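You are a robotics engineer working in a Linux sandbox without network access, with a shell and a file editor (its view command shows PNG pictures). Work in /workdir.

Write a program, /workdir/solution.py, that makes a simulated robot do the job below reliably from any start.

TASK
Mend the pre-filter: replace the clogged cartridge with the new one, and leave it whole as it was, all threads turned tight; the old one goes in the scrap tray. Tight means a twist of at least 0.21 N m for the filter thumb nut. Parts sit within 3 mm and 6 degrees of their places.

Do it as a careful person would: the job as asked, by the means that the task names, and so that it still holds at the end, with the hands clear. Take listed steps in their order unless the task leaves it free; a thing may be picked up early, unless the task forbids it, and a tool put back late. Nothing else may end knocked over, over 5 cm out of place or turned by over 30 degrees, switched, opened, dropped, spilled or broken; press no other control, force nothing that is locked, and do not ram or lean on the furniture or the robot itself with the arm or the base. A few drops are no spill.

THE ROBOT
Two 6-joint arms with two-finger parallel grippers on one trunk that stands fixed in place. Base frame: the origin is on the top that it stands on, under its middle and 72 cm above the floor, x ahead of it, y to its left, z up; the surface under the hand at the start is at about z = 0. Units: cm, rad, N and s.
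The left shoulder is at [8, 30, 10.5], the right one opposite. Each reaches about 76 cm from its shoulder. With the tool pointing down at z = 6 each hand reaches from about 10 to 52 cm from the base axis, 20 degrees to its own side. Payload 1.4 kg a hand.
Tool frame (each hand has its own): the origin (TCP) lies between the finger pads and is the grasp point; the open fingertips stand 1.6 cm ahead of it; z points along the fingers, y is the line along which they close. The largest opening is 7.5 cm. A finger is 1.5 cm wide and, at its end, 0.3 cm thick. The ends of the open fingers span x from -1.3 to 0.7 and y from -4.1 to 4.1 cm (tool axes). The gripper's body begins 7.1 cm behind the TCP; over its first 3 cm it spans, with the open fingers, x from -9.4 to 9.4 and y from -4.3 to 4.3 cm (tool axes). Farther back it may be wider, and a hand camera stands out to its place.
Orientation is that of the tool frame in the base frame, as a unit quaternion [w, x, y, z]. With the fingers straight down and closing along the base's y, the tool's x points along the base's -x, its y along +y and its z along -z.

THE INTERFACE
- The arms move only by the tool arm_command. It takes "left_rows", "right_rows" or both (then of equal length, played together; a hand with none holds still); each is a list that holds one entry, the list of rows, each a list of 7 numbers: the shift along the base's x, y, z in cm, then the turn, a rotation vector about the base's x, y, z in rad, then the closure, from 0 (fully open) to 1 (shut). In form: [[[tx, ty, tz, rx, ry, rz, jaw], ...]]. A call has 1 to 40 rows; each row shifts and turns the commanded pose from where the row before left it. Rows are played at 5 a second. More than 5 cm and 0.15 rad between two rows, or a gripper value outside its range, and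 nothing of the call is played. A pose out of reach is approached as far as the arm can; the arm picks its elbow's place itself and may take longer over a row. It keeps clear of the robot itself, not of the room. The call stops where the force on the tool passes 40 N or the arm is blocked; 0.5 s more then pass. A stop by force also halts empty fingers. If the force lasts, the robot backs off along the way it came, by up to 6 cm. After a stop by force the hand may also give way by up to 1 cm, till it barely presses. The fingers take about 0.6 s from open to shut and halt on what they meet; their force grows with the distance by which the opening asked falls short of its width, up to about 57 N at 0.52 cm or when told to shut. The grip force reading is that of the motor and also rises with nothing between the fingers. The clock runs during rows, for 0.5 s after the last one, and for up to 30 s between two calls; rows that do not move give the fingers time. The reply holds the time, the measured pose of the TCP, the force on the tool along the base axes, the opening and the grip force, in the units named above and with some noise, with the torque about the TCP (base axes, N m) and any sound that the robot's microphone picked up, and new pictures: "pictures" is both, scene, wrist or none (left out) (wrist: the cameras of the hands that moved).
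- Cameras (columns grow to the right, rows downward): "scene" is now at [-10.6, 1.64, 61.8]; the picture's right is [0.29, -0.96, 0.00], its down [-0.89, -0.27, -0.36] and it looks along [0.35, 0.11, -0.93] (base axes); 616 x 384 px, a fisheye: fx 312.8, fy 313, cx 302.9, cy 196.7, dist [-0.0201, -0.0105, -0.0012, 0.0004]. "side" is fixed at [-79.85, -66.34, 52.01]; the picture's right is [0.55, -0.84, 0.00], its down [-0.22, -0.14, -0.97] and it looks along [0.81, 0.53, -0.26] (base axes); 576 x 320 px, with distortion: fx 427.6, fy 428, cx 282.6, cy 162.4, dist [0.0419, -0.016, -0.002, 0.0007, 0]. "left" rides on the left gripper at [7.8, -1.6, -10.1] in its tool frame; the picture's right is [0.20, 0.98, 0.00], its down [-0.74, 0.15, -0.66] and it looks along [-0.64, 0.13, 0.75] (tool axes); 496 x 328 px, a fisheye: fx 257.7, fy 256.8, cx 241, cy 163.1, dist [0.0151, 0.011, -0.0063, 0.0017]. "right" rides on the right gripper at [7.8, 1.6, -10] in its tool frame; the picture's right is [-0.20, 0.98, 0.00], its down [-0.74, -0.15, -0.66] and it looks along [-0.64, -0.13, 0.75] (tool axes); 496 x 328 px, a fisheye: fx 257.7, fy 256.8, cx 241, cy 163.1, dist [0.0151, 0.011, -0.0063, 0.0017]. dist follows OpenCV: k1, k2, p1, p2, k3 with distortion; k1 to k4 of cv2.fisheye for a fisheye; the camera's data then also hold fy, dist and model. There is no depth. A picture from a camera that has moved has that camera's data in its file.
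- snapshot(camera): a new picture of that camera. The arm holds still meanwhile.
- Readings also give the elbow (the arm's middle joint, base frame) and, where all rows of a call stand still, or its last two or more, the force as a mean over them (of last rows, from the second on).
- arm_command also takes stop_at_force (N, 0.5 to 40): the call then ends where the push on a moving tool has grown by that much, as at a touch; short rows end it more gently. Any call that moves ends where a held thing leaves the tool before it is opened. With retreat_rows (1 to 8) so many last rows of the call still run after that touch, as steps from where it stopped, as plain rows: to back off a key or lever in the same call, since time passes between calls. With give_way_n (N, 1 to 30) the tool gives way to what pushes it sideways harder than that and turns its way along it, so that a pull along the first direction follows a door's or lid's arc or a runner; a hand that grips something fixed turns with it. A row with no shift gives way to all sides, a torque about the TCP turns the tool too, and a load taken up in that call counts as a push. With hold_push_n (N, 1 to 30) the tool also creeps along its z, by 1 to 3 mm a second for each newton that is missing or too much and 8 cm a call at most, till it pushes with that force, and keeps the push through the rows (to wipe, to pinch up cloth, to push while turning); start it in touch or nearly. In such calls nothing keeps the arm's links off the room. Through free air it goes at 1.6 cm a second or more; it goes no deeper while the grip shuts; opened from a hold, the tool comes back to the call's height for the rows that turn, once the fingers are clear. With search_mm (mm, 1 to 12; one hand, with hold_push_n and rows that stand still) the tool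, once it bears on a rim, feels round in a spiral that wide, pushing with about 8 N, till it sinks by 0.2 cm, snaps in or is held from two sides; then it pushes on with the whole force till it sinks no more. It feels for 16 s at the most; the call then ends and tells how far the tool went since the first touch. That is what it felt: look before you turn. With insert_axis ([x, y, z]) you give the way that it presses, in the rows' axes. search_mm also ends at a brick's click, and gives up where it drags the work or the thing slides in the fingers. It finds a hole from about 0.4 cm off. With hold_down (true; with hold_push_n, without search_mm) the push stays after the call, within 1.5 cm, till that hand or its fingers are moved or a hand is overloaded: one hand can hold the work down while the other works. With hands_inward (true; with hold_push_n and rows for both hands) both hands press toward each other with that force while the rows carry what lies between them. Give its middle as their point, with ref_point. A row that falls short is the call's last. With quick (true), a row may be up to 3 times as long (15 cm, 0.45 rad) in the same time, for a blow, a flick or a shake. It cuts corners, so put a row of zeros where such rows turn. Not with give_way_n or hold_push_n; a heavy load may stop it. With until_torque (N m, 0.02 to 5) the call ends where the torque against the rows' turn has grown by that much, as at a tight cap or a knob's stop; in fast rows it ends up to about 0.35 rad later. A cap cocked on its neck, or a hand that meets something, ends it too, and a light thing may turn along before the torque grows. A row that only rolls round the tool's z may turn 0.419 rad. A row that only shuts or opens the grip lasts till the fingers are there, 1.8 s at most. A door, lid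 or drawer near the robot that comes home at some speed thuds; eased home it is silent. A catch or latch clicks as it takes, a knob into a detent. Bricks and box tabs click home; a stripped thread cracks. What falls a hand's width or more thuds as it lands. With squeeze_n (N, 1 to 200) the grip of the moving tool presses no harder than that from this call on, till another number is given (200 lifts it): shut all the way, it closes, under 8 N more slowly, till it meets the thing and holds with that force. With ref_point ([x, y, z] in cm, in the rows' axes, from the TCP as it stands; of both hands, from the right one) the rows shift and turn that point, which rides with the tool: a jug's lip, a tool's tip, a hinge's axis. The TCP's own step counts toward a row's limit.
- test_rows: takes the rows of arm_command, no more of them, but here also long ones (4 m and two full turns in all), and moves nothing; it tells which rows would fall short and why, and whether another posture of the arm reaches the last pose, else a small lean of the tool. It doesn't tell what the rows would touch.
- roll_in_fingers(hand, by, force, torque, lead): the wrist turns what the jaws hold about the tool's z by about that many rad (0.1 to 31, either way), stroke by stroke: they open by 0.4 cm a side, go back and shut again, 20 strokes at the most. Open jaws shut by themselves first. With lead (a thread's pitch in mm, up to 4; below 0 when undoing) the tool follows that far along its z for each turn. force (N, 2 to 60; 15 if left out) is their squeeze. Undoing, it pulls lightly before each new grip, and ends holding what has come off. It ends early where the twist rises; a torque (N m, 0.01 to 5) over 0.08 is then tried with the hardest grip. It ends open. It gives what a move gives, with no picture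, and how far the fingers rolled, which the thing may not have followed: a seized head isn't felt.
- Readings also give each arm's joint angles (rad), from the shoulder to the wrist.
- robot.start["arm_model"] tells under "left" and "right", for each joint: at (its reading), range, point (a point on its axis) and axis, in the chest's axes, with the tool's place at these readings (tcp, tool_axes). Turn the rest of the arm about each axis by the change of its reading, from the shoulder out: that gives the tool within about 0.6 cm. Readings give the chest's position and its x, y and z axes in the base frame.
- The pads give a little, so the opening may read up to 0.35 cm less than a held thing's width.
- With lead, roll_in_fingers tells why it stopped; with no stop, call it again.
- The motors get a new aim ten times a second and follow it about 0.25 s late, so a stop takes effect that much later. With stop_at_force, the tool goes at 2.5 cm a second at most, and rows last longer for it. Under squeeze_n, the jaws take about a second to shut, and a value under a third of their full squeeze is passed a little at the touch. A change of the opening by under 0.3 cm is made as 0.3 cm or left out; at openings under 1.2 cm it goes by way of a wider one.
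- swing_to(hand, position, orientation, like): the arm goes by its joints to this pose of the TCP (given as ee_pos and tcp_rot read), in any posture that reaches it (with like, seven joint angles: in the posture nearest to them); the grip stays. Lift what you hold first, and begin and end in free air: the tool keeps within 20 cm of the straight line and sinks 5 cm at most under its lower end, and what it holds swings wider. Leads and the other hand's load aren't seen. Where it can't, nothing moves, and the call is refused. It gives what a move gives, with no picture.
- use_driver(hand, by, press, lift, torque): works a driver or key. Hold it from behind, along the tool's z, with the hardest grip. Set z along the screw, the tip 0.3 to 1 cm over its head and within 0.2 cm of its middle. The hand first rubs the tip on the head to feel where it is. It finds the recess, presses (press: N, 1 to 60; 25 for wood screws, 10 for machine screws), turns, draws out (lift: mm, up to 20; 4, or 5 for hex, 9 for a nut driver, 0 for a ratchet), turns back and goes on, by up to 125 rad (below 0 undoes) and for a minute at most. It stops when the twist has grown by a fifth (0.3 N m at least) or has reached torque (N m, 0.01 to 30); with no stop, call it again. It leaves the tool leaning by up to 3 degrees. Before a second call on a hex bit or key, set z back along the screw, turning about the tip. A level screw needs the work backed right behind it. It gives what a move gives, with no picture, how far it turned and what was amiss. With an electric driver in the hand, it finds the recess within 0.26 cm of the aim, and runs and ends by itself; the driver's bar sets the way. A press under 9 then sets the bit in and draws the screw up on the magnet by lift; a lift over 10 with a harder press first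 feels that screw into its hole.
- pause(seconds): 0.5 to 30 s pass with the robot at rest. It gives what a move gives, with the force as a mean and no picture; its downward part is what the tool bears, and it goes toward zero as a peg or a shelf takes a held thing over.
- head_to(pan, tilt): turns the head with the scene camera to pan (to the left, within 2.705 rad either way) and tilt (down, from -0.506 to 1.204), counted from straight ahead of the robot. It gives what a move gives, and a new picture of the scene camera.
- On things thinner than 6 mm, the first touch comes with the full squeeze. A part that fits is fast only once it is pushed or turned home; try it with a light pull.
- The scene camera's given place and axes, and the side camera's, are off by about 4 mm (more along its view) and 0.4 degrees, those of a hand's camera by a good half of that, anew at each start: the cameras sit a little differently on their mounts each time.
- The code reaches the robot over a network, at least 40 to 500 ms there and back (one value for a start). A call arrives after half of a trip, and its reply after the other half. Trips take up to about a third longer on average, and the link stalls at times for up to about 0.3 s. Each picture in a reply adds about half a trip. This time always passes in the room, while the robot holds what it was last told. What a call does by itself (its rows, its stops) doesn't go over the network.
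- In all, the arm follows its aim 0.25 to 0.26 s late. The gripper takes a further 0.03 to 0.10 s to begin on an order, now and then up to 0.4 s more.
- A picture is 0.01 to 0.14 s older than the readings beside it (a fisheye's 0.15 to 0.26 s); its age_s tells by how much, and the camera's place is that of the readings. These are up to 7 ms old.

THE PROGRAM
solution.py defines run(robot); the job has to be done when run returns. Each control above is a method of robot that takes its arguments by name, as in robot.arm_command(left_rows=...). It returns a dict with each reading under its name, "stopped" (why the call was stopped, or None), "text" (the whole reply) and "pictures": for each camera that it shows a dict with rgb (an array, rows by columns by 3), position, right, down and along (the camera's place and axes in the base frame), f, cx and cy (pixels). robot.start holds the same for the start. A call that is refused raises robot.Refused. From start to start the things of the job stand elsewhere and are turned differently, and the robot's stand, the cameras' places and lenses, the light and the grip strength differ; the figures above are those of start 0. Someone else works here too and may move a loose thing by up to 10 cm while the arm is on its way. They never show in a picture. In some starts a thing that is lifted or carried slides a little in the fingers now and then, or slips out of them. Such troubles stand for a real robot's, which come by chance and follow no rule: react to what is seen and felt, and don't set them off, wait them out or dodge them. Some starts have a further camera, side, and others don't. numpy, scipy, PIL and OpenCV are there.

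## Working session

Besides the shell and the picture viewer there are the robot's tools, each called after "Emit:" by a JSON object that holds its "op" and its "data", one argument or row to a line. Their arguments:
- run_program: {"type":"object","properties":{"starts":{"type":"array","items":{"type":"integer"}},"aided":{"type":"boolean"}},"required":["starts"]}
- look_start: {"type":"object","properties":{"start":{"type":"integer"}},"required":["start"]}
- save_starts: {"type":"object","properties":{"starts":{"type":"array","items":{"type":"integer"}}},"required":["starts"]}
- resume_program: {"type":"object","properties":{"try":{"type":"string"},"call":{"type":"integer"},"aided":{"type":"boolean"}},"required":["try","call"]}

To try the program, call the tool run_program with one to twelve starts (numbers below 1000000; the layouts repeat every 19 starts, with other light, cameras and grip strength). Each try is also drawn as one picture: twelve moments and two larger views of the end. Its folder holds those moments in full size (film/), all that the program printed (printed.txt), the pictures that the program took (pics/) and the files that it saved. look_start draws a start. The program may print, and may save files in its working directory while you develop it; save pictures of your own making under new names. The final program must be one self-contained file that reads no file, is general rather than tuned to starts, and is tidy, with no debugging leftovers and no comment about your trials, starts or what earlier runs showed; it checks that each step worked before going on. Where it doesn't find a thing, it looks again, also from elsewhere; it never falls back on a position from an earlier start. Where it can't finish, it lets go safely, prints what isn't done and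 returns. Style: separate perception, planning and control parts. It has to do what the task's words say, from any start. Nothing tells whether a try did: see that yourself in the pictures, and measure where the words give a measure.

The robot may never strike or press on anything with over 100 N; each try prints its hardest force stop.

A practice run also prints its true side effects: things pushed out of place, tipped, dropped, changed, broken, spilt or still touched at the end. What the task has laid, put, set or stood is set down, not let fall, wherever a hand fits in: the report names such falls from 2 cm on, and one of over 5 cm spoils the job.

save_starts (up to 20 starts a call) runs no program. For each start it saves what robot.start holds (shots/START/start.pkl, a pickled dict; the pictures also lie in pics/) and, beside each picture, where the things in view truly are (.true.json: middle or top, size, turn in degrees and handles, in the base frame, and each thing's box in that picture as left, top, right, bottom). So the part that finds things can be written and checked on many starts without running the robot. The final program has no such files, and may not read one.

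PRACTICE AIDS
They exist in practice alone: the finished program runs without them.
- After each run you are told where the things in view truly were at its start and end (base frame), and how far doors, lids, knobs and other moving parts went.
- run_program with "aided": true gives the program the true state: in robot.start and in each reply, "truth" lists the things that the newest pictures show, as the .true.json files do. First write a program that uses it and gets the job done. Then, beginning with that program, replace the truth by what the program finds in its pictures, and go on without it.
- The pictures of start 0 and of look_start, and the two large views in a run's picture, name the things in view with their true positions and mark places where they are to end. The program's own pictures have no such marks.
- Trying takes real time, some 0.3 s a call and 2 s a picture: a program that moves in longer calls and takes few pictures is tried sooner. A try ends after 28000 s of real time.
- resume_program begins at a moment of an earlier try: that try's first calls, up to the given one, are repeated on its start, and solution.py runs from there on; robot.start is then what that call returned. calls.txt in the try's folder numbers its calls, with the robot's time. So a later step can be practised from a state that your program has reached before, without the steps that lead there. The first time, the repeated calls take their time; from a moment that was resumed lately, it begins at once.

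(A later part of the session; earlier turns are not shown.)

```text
   #553 t=975.7 shut 30.00 -> None w 1.67
   #554 t=977.9 pick cap ([20.16 11.62 12.4 ] 1.50) -> None [-0.05  0.    1.81] w 1.67
      #557 fit r2.5 d [-0.12 -0.02  0.05] s0.82 n132
   #557 t=984.4 locate_filter  -> None [20.16 11.63  0.  ] true [19.6 11.3  0. ]
   #560 t=987.6 feel [20.14 11.66 15.71] 0.10 1.00 -> False moved [-1.08 -0.49  1.81] F [0.3, -2.1, 1.3] w 1.67
      #561 peck level 6.8 off [-0.84 -0.23] drift [-0.84 -0.17] F [2.3, -2.1, 2.1] w 1.67
   #561 t=989.6 trim [20.14 11.66 15.61] -> None err [-0.65  0.56 -0.16] F 2.1 bias [-2.97  3.78 -1.81 -0.62 -0.85 -2.03]
      #562 peck level -0.9 off [1.08 3.64] drift [0.54 0.22] F [1.3, -1.8, 8.2] w 1.67
      held fit d [-0.18 -0.04 -0.1 ] turn [-0.03 -0.34  0.  ] s0.83 n30
   #564 t=994.7 measure_grasp 0.03 -> None [-0.03 -0.    1.73] w 1.67 vs truth(rel) [-0.62  0.82  0.67] mm tilt 1
      #565 peck level -0.0 off [1.32 0.34] drift [1.46 0.66] F [2.0, -2.0, 7.1] w 1.67
      #566 peck level -5.4 off [-0.8  0. ] drift [0.67 0.8 ] F [2.0, -1.4, 4.3] w 1.67
   #567 t=1001.8 feel [20.   11.72 14.13] 0.50 1.20 -> True moved [0.92 0.19 1.18] F [2.9, -1.4, 6.8] w 1.67
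   #567 t=1001.8 slide_down  -> None rest 1.2 off [-0.5   0.71]
      #570 t=1005.3 arm_command  heard: snap
   #574 t=1010.8 release  -> None ['new', 'sea', 'bar', 'cov', 'thu', 'cap'] [ 20.87 -18.29   0.72]
== #575 t=1010.8 check 
      #577 fit r2.5 d [-0.05  0.1   0.05] s0.81 n177
   #577 t=1013.2 locate_filter  -> None [20.16 11.66  0.  ] true [19.6 11.3  0. ]
      #580 fit r0.5 d [0.02 0.03 0.  ] s0.89 n73
      #583 fit r0.5 d [-0.02  0.01  0.  ] s0.76 n35
The filter is whole and tight, with the new cartridge in it.
== #584 t=1018.2 leave 
== #584 t=1018.2 recover 
   #585 t=1020.4 recover  -> None ['new', 'sea', 'bar', 'cov', 'thu', 'cap'] {'clo': array([ 20.87, -18.29,   0.72])}
calls 587 time 1025.9

start 32: the program ran to its end; ended at 901 s after 493 calls; force stops 0; side effects: none; picture: runs/016_start32/film.png
truly, at the start (base frame, cm): water filter base middle [16.0, 5.7, 6.6], turned -77.0 degrees; new cartridge middle [18.8, 24.6, 3.5], turned -93.0 degrees; filter barrel middle [16.0, 5.7, 6.6], turned -77.0 degrees; filter cover middle [16.0, 5.7, 10.3], turned -77.0 degrees; filter thumb nut middle [16.0, 5.7, 11.7], turned -77.0 degrees; rod cap middle [16.0, 5.7, 13.3], turned -77.0 degrees; clogged cartridge middle [16.0, 5.7, 6.0], turned -77.0 degrees; scrap tray top [20.5, -20.0, 0.4], turned -90.0 degrees; blue cartridge tray middle [18.8, 24.6, 1.1], turned -93.0 degrees; scrap tray middle [20.5, -20.0, 1.3], turned -90.0 degrees; water filter leaflet middle [44.1, -0.7, 13.3], turned -78.0 degrees; flat batteries drawer middle [67.7, 18.8, 30.4], slid to 0.0 (shut 0.0, open 9.0); spare pegs drawer middle [67.7, 9.6, 30.4], slid to 0.0 (shut 0.0, open 9.0); odds and ends drawer middle [67.7, -8.8, 30.4], slid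 to 0.0 (shut 0.0, open 9.0); coat buttons drawer middle [67.7, 18.8, 37.0], slid to 0.0 (shut 0.0, open 9.0); rechargeable battery middle [66.3, -10.5, 38.1], turned 90.0 degrees
truly, at the end (base frame, cm): water filter base middle [16.0, 5.7, 6.6], turned -77.0 degrees; new cartridge middle [16.1, 5.7, 6.0], turned -178.0 degrees; cartridge seal middle [16.0, 5.7, 9.6], turned -90.0 degrees; filter barrel middle [16.3, 53.6, 3.6], turned 52.0 degrees; filter cover middle [25.7, 46.4, 0.8], turned 31.0 degrees; filter thumb nut middle [30.6, 37.3, 0.6], turned 93.0 degrees; rod cap middle [30.5, 27.2, 0.9], turned -17.0 degrees; clogged cartridge middle [19.9, -18.8, 3.4], turned -84.0 degrees; scrap tray top [20.5, -20.0, 0.4], turned -90.0 degrees; blue cartridge tray middle [18.8, 24.6, 1.1], turned -93.0 degrees; scrap tray middle [20.5, -20.0, 1.3], turned -90.0 degrees
truly, parts that move: flat batteries drawer slides from 0 (shut) to 90 (open) mm: 0 at the start, 0 to 0 on the way, 0 at the end; spare pegs drawer slides from 0 (shut) to 90 (open) mm: 0 at the start, 0 to 0 on the way, 0 at the end; odds and ends drawer slides from 0 (shut) to 90 (open) mm: 0 at the start, 0 to 0 on the way, 0 at the end; coat buttons drawer slides from 0 (shut) to 90 (open) mm: 0 at the start, 0 to 0 on the way, 0 at the end; spare batteries drawer slides from 0 (shut) to 90 (open) mm: 0 at the start, 0 to 0 on the way, 0 at the end
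88 0.67] mm tilt 1
      #435 fit r2.5 d [ 0.05 -0.1  -0.04] s0.75 n59
   #435 t=806.9 locate_filter  -> None [16.28  5.36  0.  ] true [16.   5.7  0. ]
   #442 t=817.2 feel [16.27  5.36 19.81] 9.70 1.00 -> True moved [  6.86  11.24 -38.7 ] F [1.1, 0.0, 12.4] w 5.37
!! #442 t=817.2 TROUBLE something is in the way of the barrel
== #443 t=817.2 recover 
      #445 t=820.4 snapshot  taken
   #452 t=835.3 feel [16.39 53.83  7.51] 3.60 0.40 -> True moved [  4.18  -0.78 -16.05] F [-0.5, -0.1, 6.9] w 5.37
   #455 t=839.0 release  -> None ['new', 'sea'] [16.78 53.74 -0.  ]
   #455 t=839.0 recover  -> None ['new', 'sea'] {'cap': array([30.92, 27.15, -0.2 ]), 'thu': array([31.04, 37.51, -0.19]), 'cov': array([26.15, 46.68, -0.12]), 'clo': array([ 19.87, -19.01,   2.02]), 'bar': array([16.78, 53.74, -0.  ])}
== #456 t=839.0 mount barrel
      #458 fit r2.5 d [ 0.15  0.07 -0.09] s0.81 n159
   #458 t=843.6 locate_part barrel -> None [16.93 53.81 -0.1 ] vs truth(rel) [ 0.52  7.57 -0.96] mm tilt 0
   grip barrel pitch 0.25 turn 0.00 from [16.93 53.81 -0.1 ] to [16.28  5.36  3.  ]
   #466 t=852.4 settle [16.93 53.81  5.95] 0.12 -> None err [ 2.27 -1.05 -1.21]
   #467 t=854.5 shut 30.00 -> None w 5.37
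   #468 t=856.9 pick barrel ([16.28  5.36  3.  ] 10.90) -> None [ 1.44 -0.03  5.75] w 5.37
      held fit d [1.21 0.31 0.95] turn [0.42 0.36 0.  ] s0.43 n138
   #469 t=857.8 measure_grasp 0.30 -> None [ 1.44 -0.03  5.75] w 5.37 vs truth(rel) [ 0.45  5.81 -0.36] mm tilt 1
      #472 fit r2.5 d [-0.06  0.07  0.06] s0.70 n54
   #472 t=866.3 locate_filter  -> None [16.25  5.39  0.  ] true [16.   5.7  0. ]
   #479 t=876.7 feel [16.25  5.39 19.83] 9.70 1.00 -> True moved [  6.87  11.06 -39.6 ] F [2.6, -0.4, 10.6] w 5.37
!! #479 t=876.7 TROUBLE something is in the way of the barrel
Could not put on the barrel: something is in the way of the barrel.
Not done: put on the barrel; put on the cover; put on the thumb nut; tighten the thumb nut; put on the cap; check the filter
== #480 t=876.7 leave 
== #480 t=876.7 recover 
      #482 t=879.9 snapshot  taken
   #489 t=894.9 feel [16.39 53.84  7.53] 3.60 0.40 -> True moved [  2.53   0.62 -16.89] F [1.1, 0.4, 5.8] w 5.37
   #492 t=898.6 release  -> None ['new', 'sea'] [16.62 53.92 -0.09]
   #492 t=898.6 recover  -> None ['new', 'sea'] {'cap': array([30.92, 27.15, -0.2 ]), 'thu': array([31.04, 37.51, -0.19]), 'cov': array([26.15, 46.68, -0.12]), 'clo': array([ 19.87, -19.01,   2.02]), 'bar': array([16.62, 53.92, -0.09])}
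calls 494 time 901.4

start 33: the program ran to its end; ended at 1035 s after 526 calls; force stops 0; side effects: none; picture: runs/016_start33/film.png
truly, at the start (base frame, cm): water filter base middle [13.1, 10.6, 6.6], turned -21.0 degrees; new cartridge middle [14.7, 40.3, 3.5], turned -88.0 degrees; filter barrel middle [13.1, 10.6, 6.6], turned -21.0 degrees; filter cover middle [13.1, 10.6, 10.3], turned -21.0 degrees; filter thumb nut middle [13.1, 10.6, 11.7], turned -21.0 degrees; rod cap middle [13.1, 10.6, 13.3], turned -21.0 degrees; clogged cartridge middle [13.1, 10.6, 6.0], turned -21.0 degrees; scrap tray top [15.5, -10.0, 0.4], turned -90.0 degrees; blue cartridge tray middle [14.7, 40.3, 1.1], turned -88.0 degrees; water filter leaflet middle [42.8, 8.7, 13.3], turned -80.0 degrees; white linen tray middle [44.5, -24.0, -18.2], turned -90.0 degrees; scrap tray middle [15.5, -10.0, 1.3], turned -90.0 degrees; flat batteries drawer middle [62.7, 28.8, 30.4], slid to 0.0 (shut 0.0, open 9.0); spare pegs drawer middle [62.7, 19.6, 30.4], slid to 0.0 (shut 0.0, open 9.0); coat buttons drawer middle [62.7, 28.8, 37.0], slid to 0.0 (shut 0.0, open 9.0); tap washers drawer middle [62.7, 19.6, 37.0], slid to 0.0 (shut 0.0, open 9.0)
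truly, at the end (base frame, cm): water filter base middle [13.1, 10.5, 6.6], turned -22.0 degrees; new cartridge middle [13.1, 10.6, 6.0], turned 131.0 degrees; filter barrel middle [13.1, 10.6, 6.6], turned -24.0 degrees; filter cover middle [13.1, 10.6, 10.3], turned -13.0 degrees; filter thumb nut middle [13.1, 10.5, 11.7], turned 51.0 degrees; rod cap middle [13.1, 10.5, 13.3], turned -20.0 degrees; clogged cartridge middle [14.9, -8.7, 3.4], turned -28.0 degrees; blue cartridge tray middle [14.7, 40.3, 1.1], turned -88.0 degrees; scrap tray middle [15.5, -10.0, 1.3], turned -90.0 degrees
truly, parts that move: flat batteries drawer slides from 0 (shut) to 90 (open) mm: 0 at the start, 0 to 0 on the way, 0 at the end; spare pegs drawer slides from 0 (shut) to 90 (open) mm: 0 at the start, 0 to 0 on the way, 0 at the end; coat buttons drawer slides from 0 (shut) to 90 (open) mm: 0 at the start, 0 to 0 on the way, 0 at the end; tap washers drawer slides from 0 (shut) to 90 (open) mm: 0 at the start, 0 to 0 on the way, 0 at the end; rubber bands drawer slides from 0 (shut) to 90 (open) mm: 0 at the start, 0 to 0 on the way, 0 at the end; odds and ends drawer slides from 0 (shut) to 90 (open) mm: 0 at the start, 0 to 0 on the way, 0 at the end; spare batteries drawer slides from 0 (shut) to 90 (open) mm: 0 at the start, 0 to 0 on the way, 0 at the end
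d one
      #452 stroke t=919.0 [13.22 10.55 12.96] w 2.73 T 0.15 undone 2.6
      #453 stroke t=921.5 [13.19 10.82 12.81] w 4.64 T -0.03 undone -0.1
   #456 t=924.8 settle [13.44 10.63 12.95] 0.08 -> None err [-2.34  1.61 -1.61]
   #462 t=933.1 shut 50 -> None w 2.89
   #481 t=957.4 tighten -2.21 -0.85 -> (True -1.45) 7 5 6 -1 6 18 21 23 18 25 23 23 25 24 25 25 24 26 27 31 28 34 33 38
== #484 t=960.5 mount cap
      #486 fit r2.5 d [-0.1  -0.11 -0.05] s0.95 n26
   #486 t=968.7 locate_part cap -> None [29.2  35.67  0.03] vs truth(rel) [2.59 0.39 0.28] mm tilt 0
   grip cap pitch 0.10 turn 0.00 from [29.2  35.67  0.03] to [13.44 10.63 12.4 ]
   #494 t=978.4 settle [29.2  35.67  1.93] 0.12 -> None err [-2.97 -0.44 -1.83]
   #495 t=980.7 shut 30.00 -> None w 1.72
   #496 t=983.2 pick cap ([13.44 10.63 12.4 ] 1.50) -> None [0.03 0.   1.98] w 1.72
      #499 fit r2.5 d [-0.09 -0.08 -0.02] s0.87 n132
   #499 t=990.5 locate_filter  -> None [13.43 10.62  0.  ] true [13.1 10.5  0. ]
   #502 t=994.5 feel [13.37 10.77 15.88] 0.10 1.00 -> False moved [0.06 0.26 0.98] F [0.1, -1.1, 0.6] w 1.72
      #503 peck level 7.6 off [-0.42 -2.53] drift [-0.53 -2.51] F [1.8, -3.3, 2.1] w 1.72
   #503 t=996.7 trim [13.37 10.77 15.78] -> None err [-2.53 -0.4   0.55] F 2.1 bias [4.84 5.11 0.69 0.12 1.27 2.18]
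      #504 peck level -0.7 off [1.03 0.86] drift [ 0.58 -2.67] F [1.1, -1.3, 8.7] w 1.72
      held fit d [ 1.79 -0.09 -0.07] turn [-0.    0.04  0.  ] s0.82 n28
   #506 t=1002.6 measure_grasp 0.03 -> None [-0.15 -0.01  1.94] w 1.72 vs truth(rel) [-0.11  0.59  0.43] mm tilt 1
      #507 peck level -5.3 off [-0.7  -0.23] drift [-0.06 -2.8 ] F [2.3, -2.2, 3.1] w 1.72
   #508 t=1007.1 feel [13.54 11.1  14.31] 0.50 1.20 -> True moved [-2.76 -0.81  1.36] F [1.4, -2.1, 7.6] w 1.72
   #508 t=1007.1 slide_down  -> None rest 1.4 off [-0.48  0.48]
      #510 t=1009.8 arm_command  heard: snap
   #514 t=1015.7 release  -> None ['new', 'sea', 'bar', 'cov', 'thu', 'cap'] [14.97 -8.65  0.35]
== #515 t=1015.7 check 
      #517 fit r2.5 d [ 0.02 -0.06 -0.04] s0.86 n165
   #517 t=1018.9 locate_filter  -> None [13.41 10.59  0.  ] true [13.1 10.5  0. ]
      #520 fit r0.5 d [ 0.02  0.01 -0.02] s0.79 n69
      #523 fit r0.5 d [-0.01 -0.05 -0.03] s0.86 n32
The filter is whole and tight, with the new cartridge in it.
== #524 t=1025.6 leave 
== #524 t=1025.6 recover 
   #525 t=1028.4 recover  -> None ['new', 'sea', 'bar', 'cov', 'thu', 'cap'] {'clo': array([14.97, -8.65,  0.35])}
calls 527 time 1034.6

start 36: the program ran to its end; ended at 689 s after 369 calls; force stops 0; side effects: none; picture: runs/016_start36/film.png
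truly, at the start (base frame, cm): water filter base middle [18.7, 2.7, 6.6], turned -75.0 degrees; new cartridge middle [20.5, 30.0, 3.5], turned -90.0 degrees; filter barrel middle [18.7, 2.7, 6.6], turned -75.0 degrees; filter cover middle [18.7, 2.7, 10.3], turned -75.0 degrees; filter thumb nut middle [18.7, 2.7, 11.7], turned -75.0 degrees; rod cap middle [18.7, 2.7, 13.3], turned -75.0 degrees; clogged cartridge middle [18.7, 2.7, 6.0], turned -75.0 degrees; scrap tray top [20.5, -20.0, 0.4], turned -90.0 degrees; blue cartridge tray middle [20.5, 30.0, 1.1], turned -90.0 degrees; scrap tray middle [20.5, -20.0, 1.3], turned -90.0 degrees; water filter leaflet middle [44.6, 1.2, 13.3], turned -94.0 degrees; flat batteries drawer middle [67.7, 18.8, 30.4], slid to 0.0 (shut 0.0, open 9.0); odds and ends drawer middle [67.7, -8.8, 30.4], slid to 0.0 (shut 0.0, open 9.0); spare pegs drawer middle [67.7, 9.6, 30.4], slid to 0.0 (shut 0.0, open 9.0); coat buttons drawer middle [67.7, 18.8, 37.0], slid to 0.0 (shut 0.0, open 9.0); rechargeable battery middle [66.3, -10.5, 38.1], turned 90.0 degrees
truly, at the end (base frame, cm): water filter base middle [18.7, 2.7, 6.6], turned -75.0 degrees; new cartridge middle [18.7, 2.6, 6.0], turned -120.0 degrees; cartridge seal middle [9.4, 15.8, 0.6], turned -88.0 degrees; filter barrel middle [21.3, 54.5, 3.6], turned 51.0 degrees; filter cover middle [29.9, 45.8, 0.8], turned 24.0 degrees; filter thumb nut middle [33.3, 34.3, 0.6], turned 77.0 degrees; rod cap middle [24.7, 17.9, 0.9], turned -47.0 degrees; clogged cartridge middle [20.1, -16.1, 3.4], turned -82.0 degrees; scrap tray top [20.5, -20.0, 0.4], turned -90.0 degrees; blue cartridge tray middle [20.5, 30.0, 1.1], turned -90.0 degrees; scrap tray middle [20.5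, -20.0, 1.3], turned -90.0 degrees
truly, parts that move: flat batteries drawer slides from 0 (shut) to 90 (open) mm: 0 at the start, 0 to 0 on the way, 0 at the end; odds and ends drawer slides from 0 (shut) to 90 (open) mm: 0 at the start, 0 to 0 on the way, 0 at the end; spare pegs drawer slides from 0 (shut) to 90 (open) mm: 0 at the start, 0 to 0 on the way, 0 at the end; coat buttons drawer slides from 0 (shut) to 90 (open) mm: 0 at the start, 0 to 0 on the way, 0 at the end; spare batteries drawer slides from 0 (shut) to 90 (open) mm: 0 at the start, 0 to 0 on the way, 0 at the end
over 
   #316 t=593.7 recover  -> None ['new'] {'cap': array([23.29, 14.66, -0.02]), 'thu': array([31.9 , 31.25, -0.06]), 'cov': array([28.37, 42.9 ,  0.03]), 'bar': array([19.75, 51.64,  0.17]), 'sea': array([ 8.24, 12.51,  3.05]), 'clo': array([ 19.08, -19.33,   2.55])}
== #317 t=593.7 mount seal
      #319 fit r2.5 d [-0.09  1.09 -0.13] s0.42 n59
      #319 fit r12.0 d [-0.07  0.99 -0.34] s0.45 n58
      #322 fit r12.0 d [0.1  1.19 0.24] s0.62 n42
      #325 fit r2.5 d [-0.16  0.02 -0.15] s0.40 n58
      #325 fit r12.0 d [-0.15 -0.1  -0.47] s0.45 n57
      #328 fit r12.0 d [ 0.09 -1.23 -2.55] s0.86 n38
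      #331 fit r2.5 d [-0.25  1.13 -0.02] s0.38 n59
      #331 fit r12.0 d [-0.26  0.93 -0.6 ] s0.42 n57
      #334 fit r12.0 d [-0.1   1.2   0.15] s0.57 n42
      #337 fit r2.5 d [-0.13  0.07 -0.1 ] s0.39 n58
      #337 fit r12.0 d [-0.13 -0.06 -0.46] s0.43 n57
      #340 fit r12.0 d [-0.69 -0.19  0.34] s0.50 n42
      #343 fit r12.0 d [ 0.25 -0.84 -2.54] s0.85 n38
!! #343 t=642.0 TROUBLE the seal was not found
== #344 t=642.0 recover 
   #345 t=644.5 recover  -> None ['new'] {'cap': array([23.29, 14.66, -0.02]), 'thu': array([31.9 , 31.25, -0.06]), 'cov': array([28.37, 42.9 ,  0.03]), 'bar': array([19.75, 51.64,  0.17]), 'sea': array([ 8.24, 12.51,  3.05]), 'clo': array([ 19.08, -19.33,   2.55])}
== #346 t=644.5 mount seal
      #348 fit r2.5 d [-0.15  1.17 -0.13] s0.40 n59
      #348 fit r12.0 d [-0.09  1.06 -0.35] s0.44 n58
      #351 fit r12.0 d [0.07 1.22 0.4 ] s0.55 n43
      #354 fit r2.5 d [-0.16  0.04 -0.16] s0.43 n58
      #354 fit r12.0 d [ 0.04 -1.56 -3.09] s0.97 n51
      #357 fit r2.5 d [-0.13  1.33 -0.05] s0.38 n59
      #357 fit r12.0 d [-0.14  1.25 -0.39] s0.41 n58
      #360 fit r12.0 d [ 0.11  0.18 -2.53] s0.87 n38
      #363 fit r2.5 d [-0.28  1.23 -0.06] s0.41 n59
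      #363 fit r12.0 d [-0.27  1.19 -0.19] s0.42 n59
      #366 fit r12.0 d [-0.19  1.44  0.37] s0.62 n42
!! #366 t=679.6 TROUBLE the seal was not found
Could not put on the seal: the seal was not found.
Not done: put on the seal; put on the barrel; put on the cover; put on the thumb nut; tighten the thumb nut; put on the cap; check the filter
== #367 t=679.6 leave 
== #367 t=679.6 recover 
   #368 t=682.0 recover  -> None ['new'] {'cap': array([23.29, 14.66, -0.02]), 'thu': array([31.9 , 31.25, -0.06]), 'cov': array([28.37, 42.9 ,  0.03]), 'bar': array([19.75, 51.64,  0.17]), 'sea': array([ 8.24, 12.51,  3.05]), 'clo': array([ 19.08, -19.33,   2.55])}
calls 370 time 688.3

start 25: the program ran to its end; ended at 796 s after 484 calls; force stops 0; side effects: none; picture: runs/016_start25/film.png
truly, at the start (base frame, cm): water filter base middle [9.6, 14.1, 6.6], turned -82.0 degrees; new cartridge middle [19.8, 29.8, 3.5], turned -89.0 degrees; cartridge seal middle [9.6, 14.1, 9.6], turned -82.0 degrees; filter barrel middle [9.6, 14.1, 6.6], turned -82.0 degrees; filter cover middle [9.6, 14.1, 10.3], turned -82.0 degrees; filter thumb nut middle [9.6, 14.1, 11.7], turned -82.0 degrees; rod cap middle [9.6, 14.1, 13.3], turned -82.0 degrees; clogged cartridge middle [9.6, 14.1, 6.0], turned -82.0 degrees; scrap tray top [23.0, -18.9, 0.4], turned -87.0 degrees; scrap tray middle [23.0, -18.9, 1.3], turned -87.0 degrees; blue cartridge tray middle [19.8, 29.8, 1.1], turned -89.0 degrees; water filter leaflet middle [48.1, -5.1, 13.3], turned -92.0 degrees; flat batteries drawer middle [67.7, 18.8, 30.4], slid to 0.0 (shut 0.0, open 9.0); coat buttons drawer middle [67.7, 18.8, 37.0], slid to 0.0 (shut 0.0, open 9.0); spare pegs drawer middle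 [67.7, 9.6, 30.4], slid to 0.0 (shut 0.0, open 9.0); tap washers drawer middle [67.7, 9.6, 37.0], slid to 0.0 (shut 0.0, open 9.0)
truly, at the end (base frame, cm): water filter base middle [9.6, 14.1, 6.6], turned -82.0 degrees; new cartridge middle [9.7, 14.0, 6.0], turned 171.0 degrees; cartridge seal middle [9.7, 14.0, 9.6], turned -89.0 degrees; filter barrel middle [28.7, 41.8, 3.6], turned 12.0 degrees; filter cover middle [22.9, 5.1, 0.8], turned -62.0 degrees; filter thumb nut middle [31.9, 27.3, 0.6], turned 73.0 degrees; rod cap middle [26.7, 14.2, 0.9], turned -45.0 degrees; clogged cartridge middle [22.2, -17.6, 3.4], turned -101.0 degrees; scrap tray top [23.0, -18.9, 0.4], turned -87.0 degrees; blue cartridge tray middle [19.8, 29.9, 1.1], turned -89.0 degrees; scrap tray middle [23.0, -18.9, 1.3], turned -87.0 degrees
truly, parts that move: flat batteries drawer slides from 0 (shut) to 90 (open) mm: 0 at the start, 0 to 0 on the way, 0 at the end; coat buttons drawer slides from 0 (shut) to 90 (open) mm: 0 at the start, 0 to 0 on the way, 0 at the end; spare pegs drawer slides from 0 (shut) to 90 (open) mm: 0 at the start, 0 to 0 on the way, 0 at the end; tap washers drawer slides from 0 (shut) to 90 (open) mm: 0 at the start, 0 to 0 on the way, 0 at the end
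2 t=708.6 snapshot  taken
   #438 t=720.1 feel [29.03 41.97  7.38] 3.60 0.40 -> True moved [  0.28   2.01 -11.15] F [1.0, 0.4, 8.0] w 5.36
   #441 t=723.5 release  -> None ['new', 'sea'] [29.08 42.25  0.49]
   #441 t=723.5 recover  -> None ['new', 'sea'] {'cap': array([26.89, 14.38, -0.16]), 'thu': array([32.14, 27.58, -0.2 ]), 'cov': array([23.19,  5.29, -0.06]), 'clo': array([ 22.68, -17.49,   0.58]), 'bar': array([29.08, 42.25,  0.49])}
== #442 t=723.5 mount barrel
      #444 fit r2.5 d [ 0.08  0.07 -0.73] s0.79 n159
   #444 t=727.8 locate_part barrel -> None [29.16 42.32 -0.24] vs truth(rel) [-3.26  4.93 -2.45] mm tilt 0
   grip barrel pitch 0.35 turn 0.00 from [29.16 42.32 -0.24] to [ 9.99 14.03  3.  ]
   #448 t=732.5 settle [29.16 42.32  5.81] 0.12 -> None err [-0.14  0.26 -0.24]
   #449 t=734.5 shut 30.00 -> None w 5.36
   #450 t=736.7 pick barrel ([ 9.99 14.03  3.  ] 10.90) -> None [2.07 0.   5.64] w 5.36
      held fit d [1.28 0.21 0.69] turn [ 0.19 -0.1   0.  ] s0.46 n137
   #451 t=737.5 measure_grasp 0.30 -> None [1.92 0.02 5.62] w 5.36 vs truth(rel) [-1.22  6.   -1.6 ] mm tilt 0
      #454 fit r2.5 d [-0.17  0.02  0.1 ] s0.74 n97
   #454 t=745.4 locate_filter  -> None [ 9.93 14.04  0.  ] true [ 9.6 14.1  0. ]
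   #466 t=763.4 feel [ 9.9  14.15 19.84] 9.70 1.00 -> False moved [ -1.4    0.58 -96.44] F [-0.6, -1.7, 2.2] w 5.36
      #467 peck level 8.5 off [-0.3  -0.86] drift [-0.3  -1.09] F [1.4, 0.3, 0.9] w 5.36
   #467 t=765.4 trim [ 9.9  14.15 10.14] -> None err [-1.13  0.03  1.52] F 0.9 bias [ -0.45   5.27   2.67 -14.4   -2.91  -3.53]
      #468 t=768.0 arm_command  left hand out of reach, approached as far as the arm can: row 10 (row 10: the arm would meet the robot's body; short by 0.3 cm and 0.0 rad)
!! #469 t=768.8 TROUBLE the arm cannot get there
Could not put on the barrel: the arm cannot get there.
Not done: put on the barrel; put on the cover; put on the thumb nut; tighten the thumb nut; put on the cap; check the filter
== #470 t=768.8 leave 
== #470 t=768.8 recover 
      #472 t=774.4 snapshot  taken
   #480 t=788.8 feel [28.94 41.94  7.54] 3.60 0.40 -> True moved [ -0.98   2.41 -18.07] F [-1.2, -0.3, 10.7] w 5.36
   #483 t=792.2 release  -> None ['new', 'sea'] [28.91 42.27 -0.21]
   #483 t=792.2 recover  -> None ['new', 'sea'] {'cap': array([26.89, 14.38, -0.16]), 'thu': array([32.14, 27.58, -0.2 ]), 'cov': array([23.19,  5.29, -0.06]), 'clo': array([ 22.68, -17.49,   0.58]), 'bar': array([28.91, 42.27, -0.21])}
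calls 485 time 795.9

start 30: the program ran to its end; ended at 1072 s after 640 calls; force stops 0; side effects: none; picture: runs/016_start30/film.png
truly, at the start (base frame, cm): water filter base middle [18.5, 1.8, 6.6], turned -95.0 degrees; new cartridge middle [19.9, 19.7, 3.5], turned -91.0 degrees; cartridge seal middle [18.5, 1.8, 9.6], turned -95.0 degrees; filter barrel middle [18.5, 1.8, 6.6], turned -95.0 degrees; filter cover middle [18.5, 1.8, 10.3], turned -95.0 degrees; filter thumb nut middle [18.5, 1.8, 11.7], turned -95.0 degrees; rod cap middle [18.5, 1.8, 13.3], turned -95.0 degrees; clogged cartridge middle [18.5, 1.8, 6.0], turned -95.0 degrees; scrap tray top [25.8, -28.5, 0.4], turned -99.0 degrees; water filter leaflet middle [49.1, -12.3, 13.3], turned -89.0 degrees; scrap tray middle [25.8, -28.5, 1.3], turned -99.0 degrees; blue cartridge tray middle [19.9, 19.7, 1.1], turned -91.0 degrees; odds and ends drawer middle [67.7, -18.8, 30.4], slid to 0.0 (shut 0.0, open 9.0); rubber bands drawer middle [67.7, -9.6, 30.4], slid to 0.0 (shut 0.0, open 9.0); rechargeable battery middle [64.2, 10.5, 31.5], turned 90.0 degrees; rechargeable battery middle [66.3, -20.5, 38.1], turned 90.0 degrees
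truly, at the end (base frame, cm): water filter base middle [18.5, 1.8, 6.6], turned -95.0 degrees; new cartridge middle [18.6, 1.9, 6.0], turned -146.0 degrees; cartridge seal middle [18.6, 1.9, 9.6], turned -88.0 degrees; filter barrel middle [18.6, 1.8, 6.6], turned -100.0 degrees; filter cover middle [18.6, 1.8, 10.3], turned -103.0 degrees; filter thumb nut middle [18.5, 1.8, 11.7], turned -38.0 degrees; rod cap middle [18.5, 1.8, 13.3], turned -125.0 degrees; clogged cartridge middle [25.3, -27.1, 3.4], turned -100.0 degrees; scrap tray top [25.8, -28.5, 0.4], turned -99.0 degrees; scrap tray middle [25.8, -28.5, 1.3], turned -99.0 degrees; blue cartridge tray middle [19.8, 19.7, 1.1], turned -91.0 degrees
truly, parts that move: odds and ends drawer slides from 0 (shut) to 90 (open) mm: 0 at the start, 0 to 0 on the way, 0 at the end; rubber bands drawer slides from 0 (shut) to 90 (open) mm: 0 at the start, 0 to 0 on the way, 0 at the end; spare batteries drawer slides from 0 (shut) to 90 (open) mm: 0 at the start, 0 to 0 on the way, 0 at the end; flat batteries drawer slides from 0 (shut) to 90 (open) mm: 0 at the start, 0 to 0 on the way, 0 at the end; spare pegs drawer slides from 0 (shut) to 90 (open) mm: 0 at the start, 0 to 0 on the way, 0 at the end
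93  1.77 12.98] w 4.55 T -0.04 undone -1.2
   #564 t=970.0 settle [18.99  1.61 12.95] 0.08 -> None err [-1.08  0.89  1.4 ]
   #570 t=976.9 shut 50 -> None w 2.75
   #594 t=1002.9 tighten 0.20 0.41 -> (True -0.32) -4 6 18 22 24 22 24 28 25 26 25 28 28 24 30 32 31 31 31 33 28 35 33 38
== #597 t=1005.0 mount cap
      #599 fit r2.5 d [-0.1   0.04 -0.01] s0.91 n26
   #599 t=1010.9 locate_part cap -> None [31.19 23.94  0.02] vs truth(rel) [3.   0.32 0.18] mm tilt 0
   grip cap pitch 0.20 turn 0.00 from [31.19 23.94  0.02] to [18.99  1.61 12.4 ]
   #604 t=1016.8 settle [31.19 23.94  1.92] 0.12 -> None err [-0.88 -0.32 -0.26]
   #605 t=1018.8 shut 30.00 -> None w 1.69
   #606 t=1021.1 pick cap ([18.99  1.61 12.4 ] 1.50) -> None [0.4  0.   1.86] w 1.69
      #609 fit r2.5 d [-0.09  0.04  0.05] s0.89 n136
   #609 t=1026.9 locate_filter  -> None [18.98  1.63  0.  ] true [18.5  1.8  0. ]
   #612 t=1030.2 feel [18.99  1.61 15.8 ] 0.10 1.00 -> False moved [-0.56 -0.88  0.62] F [0.8, -2.6, 2.3] w 1.69
      #613 peck level 8.3 off [ 0.18 -1.16] drift [ 0.14 -1.1 ] F [2.9, -3.7, 1.8] w 1.69
   #613 t=1032.3 trim [18.99  1.61 15.7 ] -> None err [-0.94 -0.59  1.32] F 1.8 bias [ 0.34 -5.07  6.44 -6.32 -1.57 -0.38]
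      #614 peck level 0.1 off [-0.33  2.39] drift [-0.8  -1.07] F [1.9, -2.3, 6.3] w 1.69
      held fit d [ 2.04 -0.04  0.  ] turn [ 0.01 -0.02  0.  ] s0.81 n26
   #616 t=1037.8 measure_grasp 0.03 -> None [0.2 0.  1.9] w 1.69 vs truth(rel) [0.26 0.03 0.86] mm tilt 1
      #617 peck level 0.1 off [ 1.71 -0.66] drift [ 0.35 -1.63] F [2.0, -2.2, 4.6] w 1.69
      #618 peck level -5.5 off [ 0.28 -0.11] drift [ 0.25 -1.45] F [2.3, -2.4, 2.3] w 1.69
   #619 t=1045.1 feel [19.04  1.86 14.3 ] 0.50 1.20 -> True moved [-1.34 -0.78  1.21] F [2.4, -1.0, 4.4] w 1.69
   #619 t=1045.1 slide_down  -> None rest 1.2 off [-0.   -0.46]
      #624 t=1051.2 arm_command  heard: snap
   #628 t=1056.1 release  -> None ['new', 'sea', 'bar', 'cov', 'thu', 'cap'] [ 25.13 -27.18   2.47]
== #629 t=1056.1 check 
      #631 fit r2.5 d [-0.01  0.09  0.01] s0.90 n169
   #631 t=1058.9 locate_filter  -> None [18.98  1.63  0.  ] true [18.5  1.8  0. ]
      #634 fit r0.5 d [ 0.04  0.04 -0.02] s0.82 n71
      #637 fit r0.5 d [ 0.02  0.01 -0.03] s0.86 n33
The filter is whole and tight, with the new cartridge in it.
== #638 t=1064.2 leave 
== #638 t=1064.2 recover 
   #639 t=1066.4 recover  -> None ['new', 'sea', 'bar', 'cov', 'thu', 'cap'] {'clo': array([ 25.13, -27.18,   2.47])}
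calls 641 time 1072.2

start 29: the program ran to its end; ended at 787 s after 498 calls; force stops 0; side effects: none; picture: runs/016_start29/film.png
truly, at the start (base frame, cm): water filter base middle [15.0, 17.7, 6.6], turned -21.0 degrees; new cartridge middle [17.8, 44.0, 3.5], turned -71.0 degrees; filter barrel middle [15.0, 17.7, 6.6], turned -21.0 degrees; filter cover middle [15.0, 17.7, 10.3], turned -21.0 degrees; filter thumb nut middle [15.0, 17.7, 11.7], turned -21.0 degrees; rod cap middle [15.0, 17.7, 13.3], turned -21.0 degrees; clogged cartridge middle [15.0, 17.7, 6.0], turned -21.0 degrees; scrap tray top [20.5, 0.0, 0.4], turned -90.0 degrees; water filter leaflet middle [41.8, 23.3, 13.3], turned -81.0 degrees; blue cartridge tray middle [17.8, 44.0, 1.1], turned -71.0 degrees; scrap tray middle [20.5, 0.0, 1.3], turned -90.0 degrees; white linen tray middle [49.5, -14.0, -18.2], turned -90.0 degrees; massager frame middle [22.5, -14.0, -16.2], turned -90.0 degrees; spare pegs drawer middle [67.7, 29.6, 30.4], slid to 0.0 (shut 0.0, open 9.0); rubber bands drawer middle [67.7, 20.4, 30.4], slid to 0.0 (shut 0.0, open 9.0); flat batteries drawer middle [67.7, 38.8, 30.4], slid to 0.0 (shut 0.0, open 9.0)
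truly, at the end (base frame, cm): water filter base middle [15.0, 17.7, 6.6], turned -21.0 degrees; new cartridge middle [14.9, 17.7, 6.0], turned 178.0 degrees; cartridge seal middle [15.0, 17.7, 9.6], turned -28.0 degrees; filter barrel middle [25.3, 47.2, 3.6], turned 54.0 degrees; filter cover middle [19.2, 58.0, 0.8], turned 93.0 degrees; filter thumb nut middle [10.5, 53.5, 0.6], turned 100.0 degrees; rod cap middle [9.9, 3.2, 0.9], turned -51.0 degrees; clogged cartridge middle [19.6, 1.5, 3.4], turned -60.0 degrees; scrap tray top [20.5, 0.0, 0.4], turned -90.0 degrees; blue cartridge tray middle [17.8, 44.0, 1.1], turned -71.0 degrees; water filter leaflet middle [41.8, 23.3, 13.3], turned -81.0 degrees
truly, parts that move: spare pegs drawer slides from 0 (shut) to 90 (open) mm: 0 at the start, 0 to 0 on the way, 0 at the end; rubber bands drawer slides from 0 (shut) to 90 (open) mm: 0 at the start, 0 to 0 on the way, 0 at the end; flat batteries drawer slides from 0 (shut) to 90 (open) mm: 0 at the start, 0 to 0 on the way, 0 at the end; tap washers drawer slides from 0 (shut) to 90 (open) mm: 0 at the start, 0 to 0 on the way, 0 at the end; coat buttons drawer slides from 0 (shut) to 90 (open) mm: 0 at the start, 0 to 0 on the way, 0 at the end
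-1.11] s0.33 n121
      #421 fit r12.0 d [ 0.06 -0.29 -2.4 ] s0.57 n110
      #424 fit r2.5 d [-0.58 -1.44 -0.01] s0.18 n199
      #424 fit r12.0 d [-4.99 -3.81  0.13] s0.20 n138
      #427 fit r12.0 d [-1.06 -0.58 -0.8 ] s0.28 n119
      #430 fit r12.0 d [-2.03 -1.87 -0.17] s0.22 n111
      #433 fit r12.0 d [-0.68  0.12 -1.69] s0.37 n117
      #436 fit r12.0 d [-1.06 -1.24 -0.52] s0.27 n118
      #439 fit r12.0 d [ 0.21  0.27 -2.71] s0.75 n100
!! #439 t=711.2 TROUBLE the barrel was not found
== #440 t=711.2 recover 
   #441 t=713.5 recover  -> None ['new', 'sea'] {'cap': array([10.51,  3.25,  0.24]), 'thu': array([10.89, 54.35,  0.15]), 'cov': array([19.71, 58.87,  0.  ]), 'bar': array([30.74, 51.71,  2.59]), 'clo': array([20.46,  1.64,  0.49])}
== #442 t=713.5 mount barrel
      #444 fit r2.5 d [-0.54 -2.33  0.  ] s0.06 n201
      #444 fit r12.0 d [-4.82 -3.93 -2.83] s0.90 n107
      #447 fit r2.5 d [-0.72 -1.45 -0.07] s0.19 n197
      #447 fit r12.0 d [-0.64 -1.16 -0.58] s0.21 n191
      #450 fit r12.0 d [-0.91 -0.33 -1.6 ] s0.35 n115
      #453 fit r12.0 d [-2.44 -2.01 -0.09] s0.22 n111
      #456 fit r12.0 d [-1.39 -0.06 -1.06] s0.31 n121
      #459 fit r12.0 d [-0.33 -0.11 -2.41] s0.56 n110
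      #462 fit r2.5 d [-0.38 -1.29 -0.1 ] s0.20 n195
      #462 fit r12.0 d [-0.31 -1.   -0.74] s0.24 n185
      #465 fit r12.0 d [-1.15 -0.65 -0.66] s0.28 n118
      #468 fit r12.0 d [-2.54 -1.91  0.23] s0.22 n114
      #471 fit r12.0 d [-0.77  0.09 -1.46] s0.35 n119
      #474 fit r12.0 d [-8.51 -0.68 -0.09] s0.17 n107
      #477 fit r12.0 d [ 0.25  0.28 -2.71] s0.72 n96
      #480 fit r2.5 d [-0.63 -1.57  0.  ] s0.19 n201
      #480 fit r12.0 d [-0.64 -1.59  0.03] s0.18 n201
      #483 fit r12.0 d [-1.15 -0.68 -1.13] s0.30 n119
      #486 fit r12.0 d [-2.33 -1.89 -0.19] s0.25 n110
      #489 fit r12.0 d [-1.14 -0.14 -1.28] s0.33 n119
      #492 fit r12.0 d [-1.5  -1.77 -0.01] s0.23 n125
      #495 fit r12.0 d [-0.29 -0.74 -1.03] s0.36 n95
!! #495 t=781.8 TROUBLE the barrel was not found
Could not put on the barrel: the barrel was not found.
Not done: put on the barrel; put on the cover; put on the thumb nut; tighten the thumb nut; put on the cap; check the filter
== #496 t=781.8 leave 
== #496 t=781.8 recover 
   #497 t=784.2 recover  -> None ['new', 'sea'] {'cap': array([10.51,  3.25,  0.24]), 'thu': array([10.89, 54.35,  0.15]), 'cov': array([19.71, 58.87,  0.  ]), 'bar': array([30.74, 51.71,  2.59]), 'clo': array([20.46,  1.64,  0.49])}
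calls 499 time 786.7

start 34: the program ran to its end; ended at 1230 s after 556 calls; force stops 0; side effects: none; picture: runs/016_start34/film.png
truly, at the start (base frame, cm): water filter base middle [17.0, -8.5, 6.6], turned -74.0 degrees; new cartridge middle [20.5, 25.0, 3.5], turned -90.0 degrees; filter barrel middle [17.0, -8.5, 6.6], turned -74.0 degrees; filter cover middle [17.0, -8.5, 10.3], turned -74.0 degrees; filter thumb nut middle [17.0, -8.5, 11.7], turned -74.0 degrees; rod cap middle [17.0, -8.5, 13.3], turned -74.0 degrees; clogged cartridge middle [17.0, -8.5, 6.0], turned -74.0 degrees; scrap tray top [21.9, -24.4, 0.4], turned -87.0 degrees; scrap tray middle [21.9, -24.4, 1.3], turned -87.0 degrees; blue cartridge tray middle [20.5, 25.0, 1.1], turned -90.0 degrees; water filter leaflet middle [44.8, -5.1, 13.3], turned -91.0 degrees; flat batteries drawer middle [67.7, 13.8, 30.4], slid to 0.0 (shut 0.0, open 9.0); coat buttons drawer middle [67.7, 13.8, 37.0], slid to 0.0 (shut 0.0, open 9.0); spare pegs drawer middle [67.7, 4.6, 30.4], slid to 0.0 (shut 0.0, open 9.0); odds and ends drawer middle [67.7, -13.8, 30.4], slid to 0.0 (shut 0.0, open 9.0); tap washers drawer middle [67.7, 4.6, 37.0], slid to 0.0 (shut 0.0, open 9.0)
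truly, at the end (base frame, cm): water filter base middle [17.0, -8.5, 6.6], turned -74.0 degrees; new cartridge middle [17.1, -8.4, 6.0], turned -100.0 degrees; filter barrel middle [17.0, -8.6, 6.6], turned -73.0 degrees; filter cover middle [17.0, -8.5, 10.3], turned -38.0 degrees; filter thumb nut middle [17.0, -8.5, 11.7], turned -31.0 degrees; rod cap middle [17.0, -8.5, 13.3], turned -74.0 degrees; clogged cartridge middle [20.6, -26.4, 3.4], turned -149.0 degrees; scrap tray top [21.9, -24.4, 0.4], turned -87.0 degrees; blue cartridge tray middle [20.3, 24.9, 1.1], turned -90.0 degrees; scrap tray middle [21.9, -24.4, 1.3], turned -87.0 degrees
truly, parts that move: flat batteries drawer slides from 0 (shut) to 90 (open) mm: 0 at the start, 0 to 0 on the way, 0 at the end; coat buttons drawer slides from 0 (shut) to 90 (open) mm: 0 at the start, 0 to 0 on the way, 0 at the end; spare pegs drawer slides from 0 (shut) to 90 (open) mm: 0 at the start, 0 to 0 on the way, 0 at the end; odds and ends drawer slides from 0 (shut) to 90 (open) mm: 0 at the start, 0 to 0 on the way, 0 at the end; tap washers drawer slides from 0 (shut) to 90 (open) mm: 0 at the start, 0 to 0 on the way, 0 at the end
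stroke t=1117.3 [17.04 -8.03 12.94] w 2.73 T 0.03 undone 2.7
      #494 stroke t=1119.9 [16.7  -8.08 13.08] w 4.62 T -0.04 undone -0.1
   #497 t=1123.8 settle [16.84 -8.1  12.95] 0.08 -> None err [-1.1   0.42  0.28]
   #503 t=1133.0 shut 50 -> None w 2.88
   #513 t=1147.8 tighten 0.06 1.46 -> (True 1.09) -7 -1 -19 3 -4 -5 0 2 8 2 2 4 1 8 18 24 30 27 27 28 28 34 30 36
== #516 t=1150.9 mount cap
      #518 fit r2.5 d [-0.09 -0.04 -0.05] s0.85 n26
   #518 t=1158.4 locate_part cap -> None [ 31.48 -35.35  -0.08] vs truth(rel) [ 2.35 -2.45 -0.84] mm tilt 0
   grip cap pitch 0.10 turn 0.00 from [ 31.48 -35.35  -0.08] to [16.84 -8.1  12.4 ]
   #523 t=1166.0 settle [ 31.48 -35.35   1.82] 0.12 -> None err [ 0.34 -0.73  0.38]
   #524 t=1168.6 shut 30.00 -> None w 1.7
   #525 t=1171.3 pick cap ([16.84 -8.1  12.4 ] 1.50) -> None [ 0.27 -0.01  1.88] w 1.7
      #528 fit r2.5 d [ 0.07 -0.09 -0.08] s0.90 n153
   #528 t=1178.9 locate_filter  -> None [16.84 -8.12  0.  ] true [17.  -8.5  0. ]
   #531 t=1183.5 feel [16.87 -8.05 15.79] 0.10 1.00 -> False moved [ 0.2   2.47 -0.88] F [3.2, 2.6, 2.4] w 1.7
      #532 peck level 6.8 off [0.67 1.47] drift [0.68 1.33] F [1.7, 3.1, 1.2] w 1.7
   #532 t=1185.9 trim [16.87 -8.05 15.69] -> None err [-0.89  1.2  -0.17] F 1.2 bias [ 3.07 -2.49 -3.82 -1.91 -1.38  3.08]
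      #533 peck level -1.1 off [0.57 4.7 ] drift [0.12 1.06] F [1.6, 2.6, 7.1] w 1.7
      held fit d [ 1.33 -0.13 -0.1 ] turn [-0.04  0.09  0.  ] s0.87 n28
   #535 t=1192.3 measure_grasp 0.03 -> None [ 0.13 -0.02  1.79] w 1.7 vs truth(rel) [-0.55  0.65  0.29] mm tilt 0
      #536 peck level -5.6 off [-0.15  0.03] drift [-0.16  0.94] F [0.6, 2.4, 3.0] w 1.7
   #537 t=1197.3 feel [16.89 -8.23 14.19] 0.50 1.20 -> True moved [-1.13  0.25  1.13] F [1.9, 2.5, 7.0] w 1.7
   #537 t=1197.3 slide_down  -> None rest 1.1 off [-0.2   0.04]
      #540 t=1202.0 arm_command  heard: snap
   #544 t=1208.4 release  -> None ['new', 'sea', 'bar', 'cov', 'thu', 'cap'] [ 20.51 -26.15   0.45]
== #545 t=1208.4 check 
      #547 fit r2.5 d [ 0.05 -0.04 -0.03] s0.86 n165
   #547 t=1212.2 locate_filter  -> None [16.83 -8.12  0.  ] true [17.  -8.5  0. ]
      #550 fit r0.5 d [ 0.   -0.01 -0.04] s0.83 n66
      #553 fit r0.5 d [-0.01 -0.04  0.06] s0.86 n34
The filter is whole and tight, with the new cartridge in it.
== #554 t=1220.4 leave 
== #554 t=1220.4 recover 
   #555 t=1223.6 recover  -> None ['new', 'sea', 'bar', 'cov', 'thu', 'cap'] {'clo': array([ 20.51, -26.15,   0.45])}
calls 557 time 1229.8
```

```bash
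cd /workdir; for s in 38 21 22 27 31 32 33 36 25 30 29 34; do echo "== $s"; grep -E '^!!' runs/016_start$s/printed.txt | cut -c1-120; grep -E 'feel.* 3.60' runs/016_start$s/printed.txt | sed -E 's/.*(#[0-9]+).*moved \[.* (-?[0-9.]+) *\] F \[.*, (.*)\] w.*/\1:\2(\3)/' | tr '\n' ' '; echo; done
```

```text
== 38
#63:-18.31(7.9) #137:-18.12(7.7) #157:-16.38(5.7) #182:-17.69(9.7) #206:-14.87(5.9) #225:-1.1(2.0) 
== 21
#60:-17.9(6.7) #133:-16.65(3.9) #155:-15.76(5.9) #177:-13.94(10.6) #202:-17.48(8.2) #227:-13.29(5.9) 
== 22
#62:-17.48(8.7) #134:-17.6(7.5) #157:-17.81(9.1) #180:-16.98(5.5) #203:-16.57(5.5) #225:1.1(1.4) 
== 27
#61:-17.26(11.5) #137:-17.15(8.5) #162:-16.69(4.4) #186:-16.14(6.8) #211:-15.56(7.3) #236:-12.49(6.2) 
== 31
!! #347 t=629.0 TROUBLE the barrel does not go onto the rod
!! #440 t=770.4 TROUBLE the part slipped out of the fingers
#61:-17.01(8.2) #130:-16.34(5.3) #154:-14.94(5.6) #176:-15.85(6.3) #199:-15.85(5.2) #221:-12.8(4.9) #357:-13.95(8.0) 
== 32
!! #348 t=672.0 TROUBLE the barrel does not go onto the rod
!! #407 t=760.7 TROUBLE something is in the way of the barrel
!! #442 t=817.2 TROUBLE something is in the way of the barrel
!! #479 t=876.7 TROUBLE something is in the way of the barrel
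#61:-18.03(9.8) #131:-17.94(9.6) #153:-17.22(8.8) #174:-15.51(8.6) #198:-14.57(9.3) #220:0.19(0.5) #358:-16.2(12.3) #415:-7.61(9.6) #452:-16.05(6.9) #489:-16.89(5.8) 
== 33
#61:-15.2(5.8) #135:-15.98(6.6) #159:-14.58(8.0) #184:-17.09(7.0) #208:-15.26(6.5) #234:-16.47(4.0) 
== 36
!! #282 t=533.9 TROUBLE the seal was not found
!! #314 t=591.3 TROUBLE the seal was not found
!! #343 t=642.0 TROUBLE the seal was not found
!! #366 t=679.6 TROUBLE the seal was not found
#64:-16.23(5.5) #135:-16.55(7.0) #155:-15.69(5.5) #176:-14.27(10.9) #196:14.46(27.8) #214:5.53(6.5) 
== 25
!! #345 t=566.7 TROUBLE the arm cannot get there
!! #387 t=635.0 TROUBLE the arm cannot get there
!! #429 t=703.2 TROUBLE the arm cannot get there
!! #469 t=768.8 TROUBLE the arm cannot get there
#55:-17.58(8.5) #141:-18.03(6.8) #165:-16.65(5.8) #187:-7.94(8.1) #211:-16.65(5.6) #237:-14.22(6.9) #356:-17.83(10.6) #398:-17.76(10.3) #438:-11.15(8.0) #480:-18.07(10.7) 
== 30
!! #136 t=253.0 TROUBLE the part slipped out of the fingers
!! #378 t=620.5 TROUBLE the part slipped out of the fingers
#64:-15.76(6.2) #164:-15.36(7.7) #189:-11.55(8.6) #214:-16.83(8.0) #241:-14.74(9.7) #259:4.69(1.8) 
== 29
!! #348 t=596.3 TROUBLE the barrel was not found
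!! #395 t=655.8 TROUBLE the barrel was not found
!! #439 t=711.2 TROUBLE the barrel was not found
!! #495 t=781.8 TROUBLE the barrel was not found
#52:-13.61(10.7) #129:-14.54(7.8) #153:-15.97(5.0) #174:9.84(9.0) #200:-13.71(10.3) #228:-15.15(8.9) 
== 34
#60:-16.35(6.5) #135:-14.98(6.2) #160:-15.62(5.9) #183:-14.2(9.9) #208:-15.91(4.4) #235:-15.46(9.0) 
```

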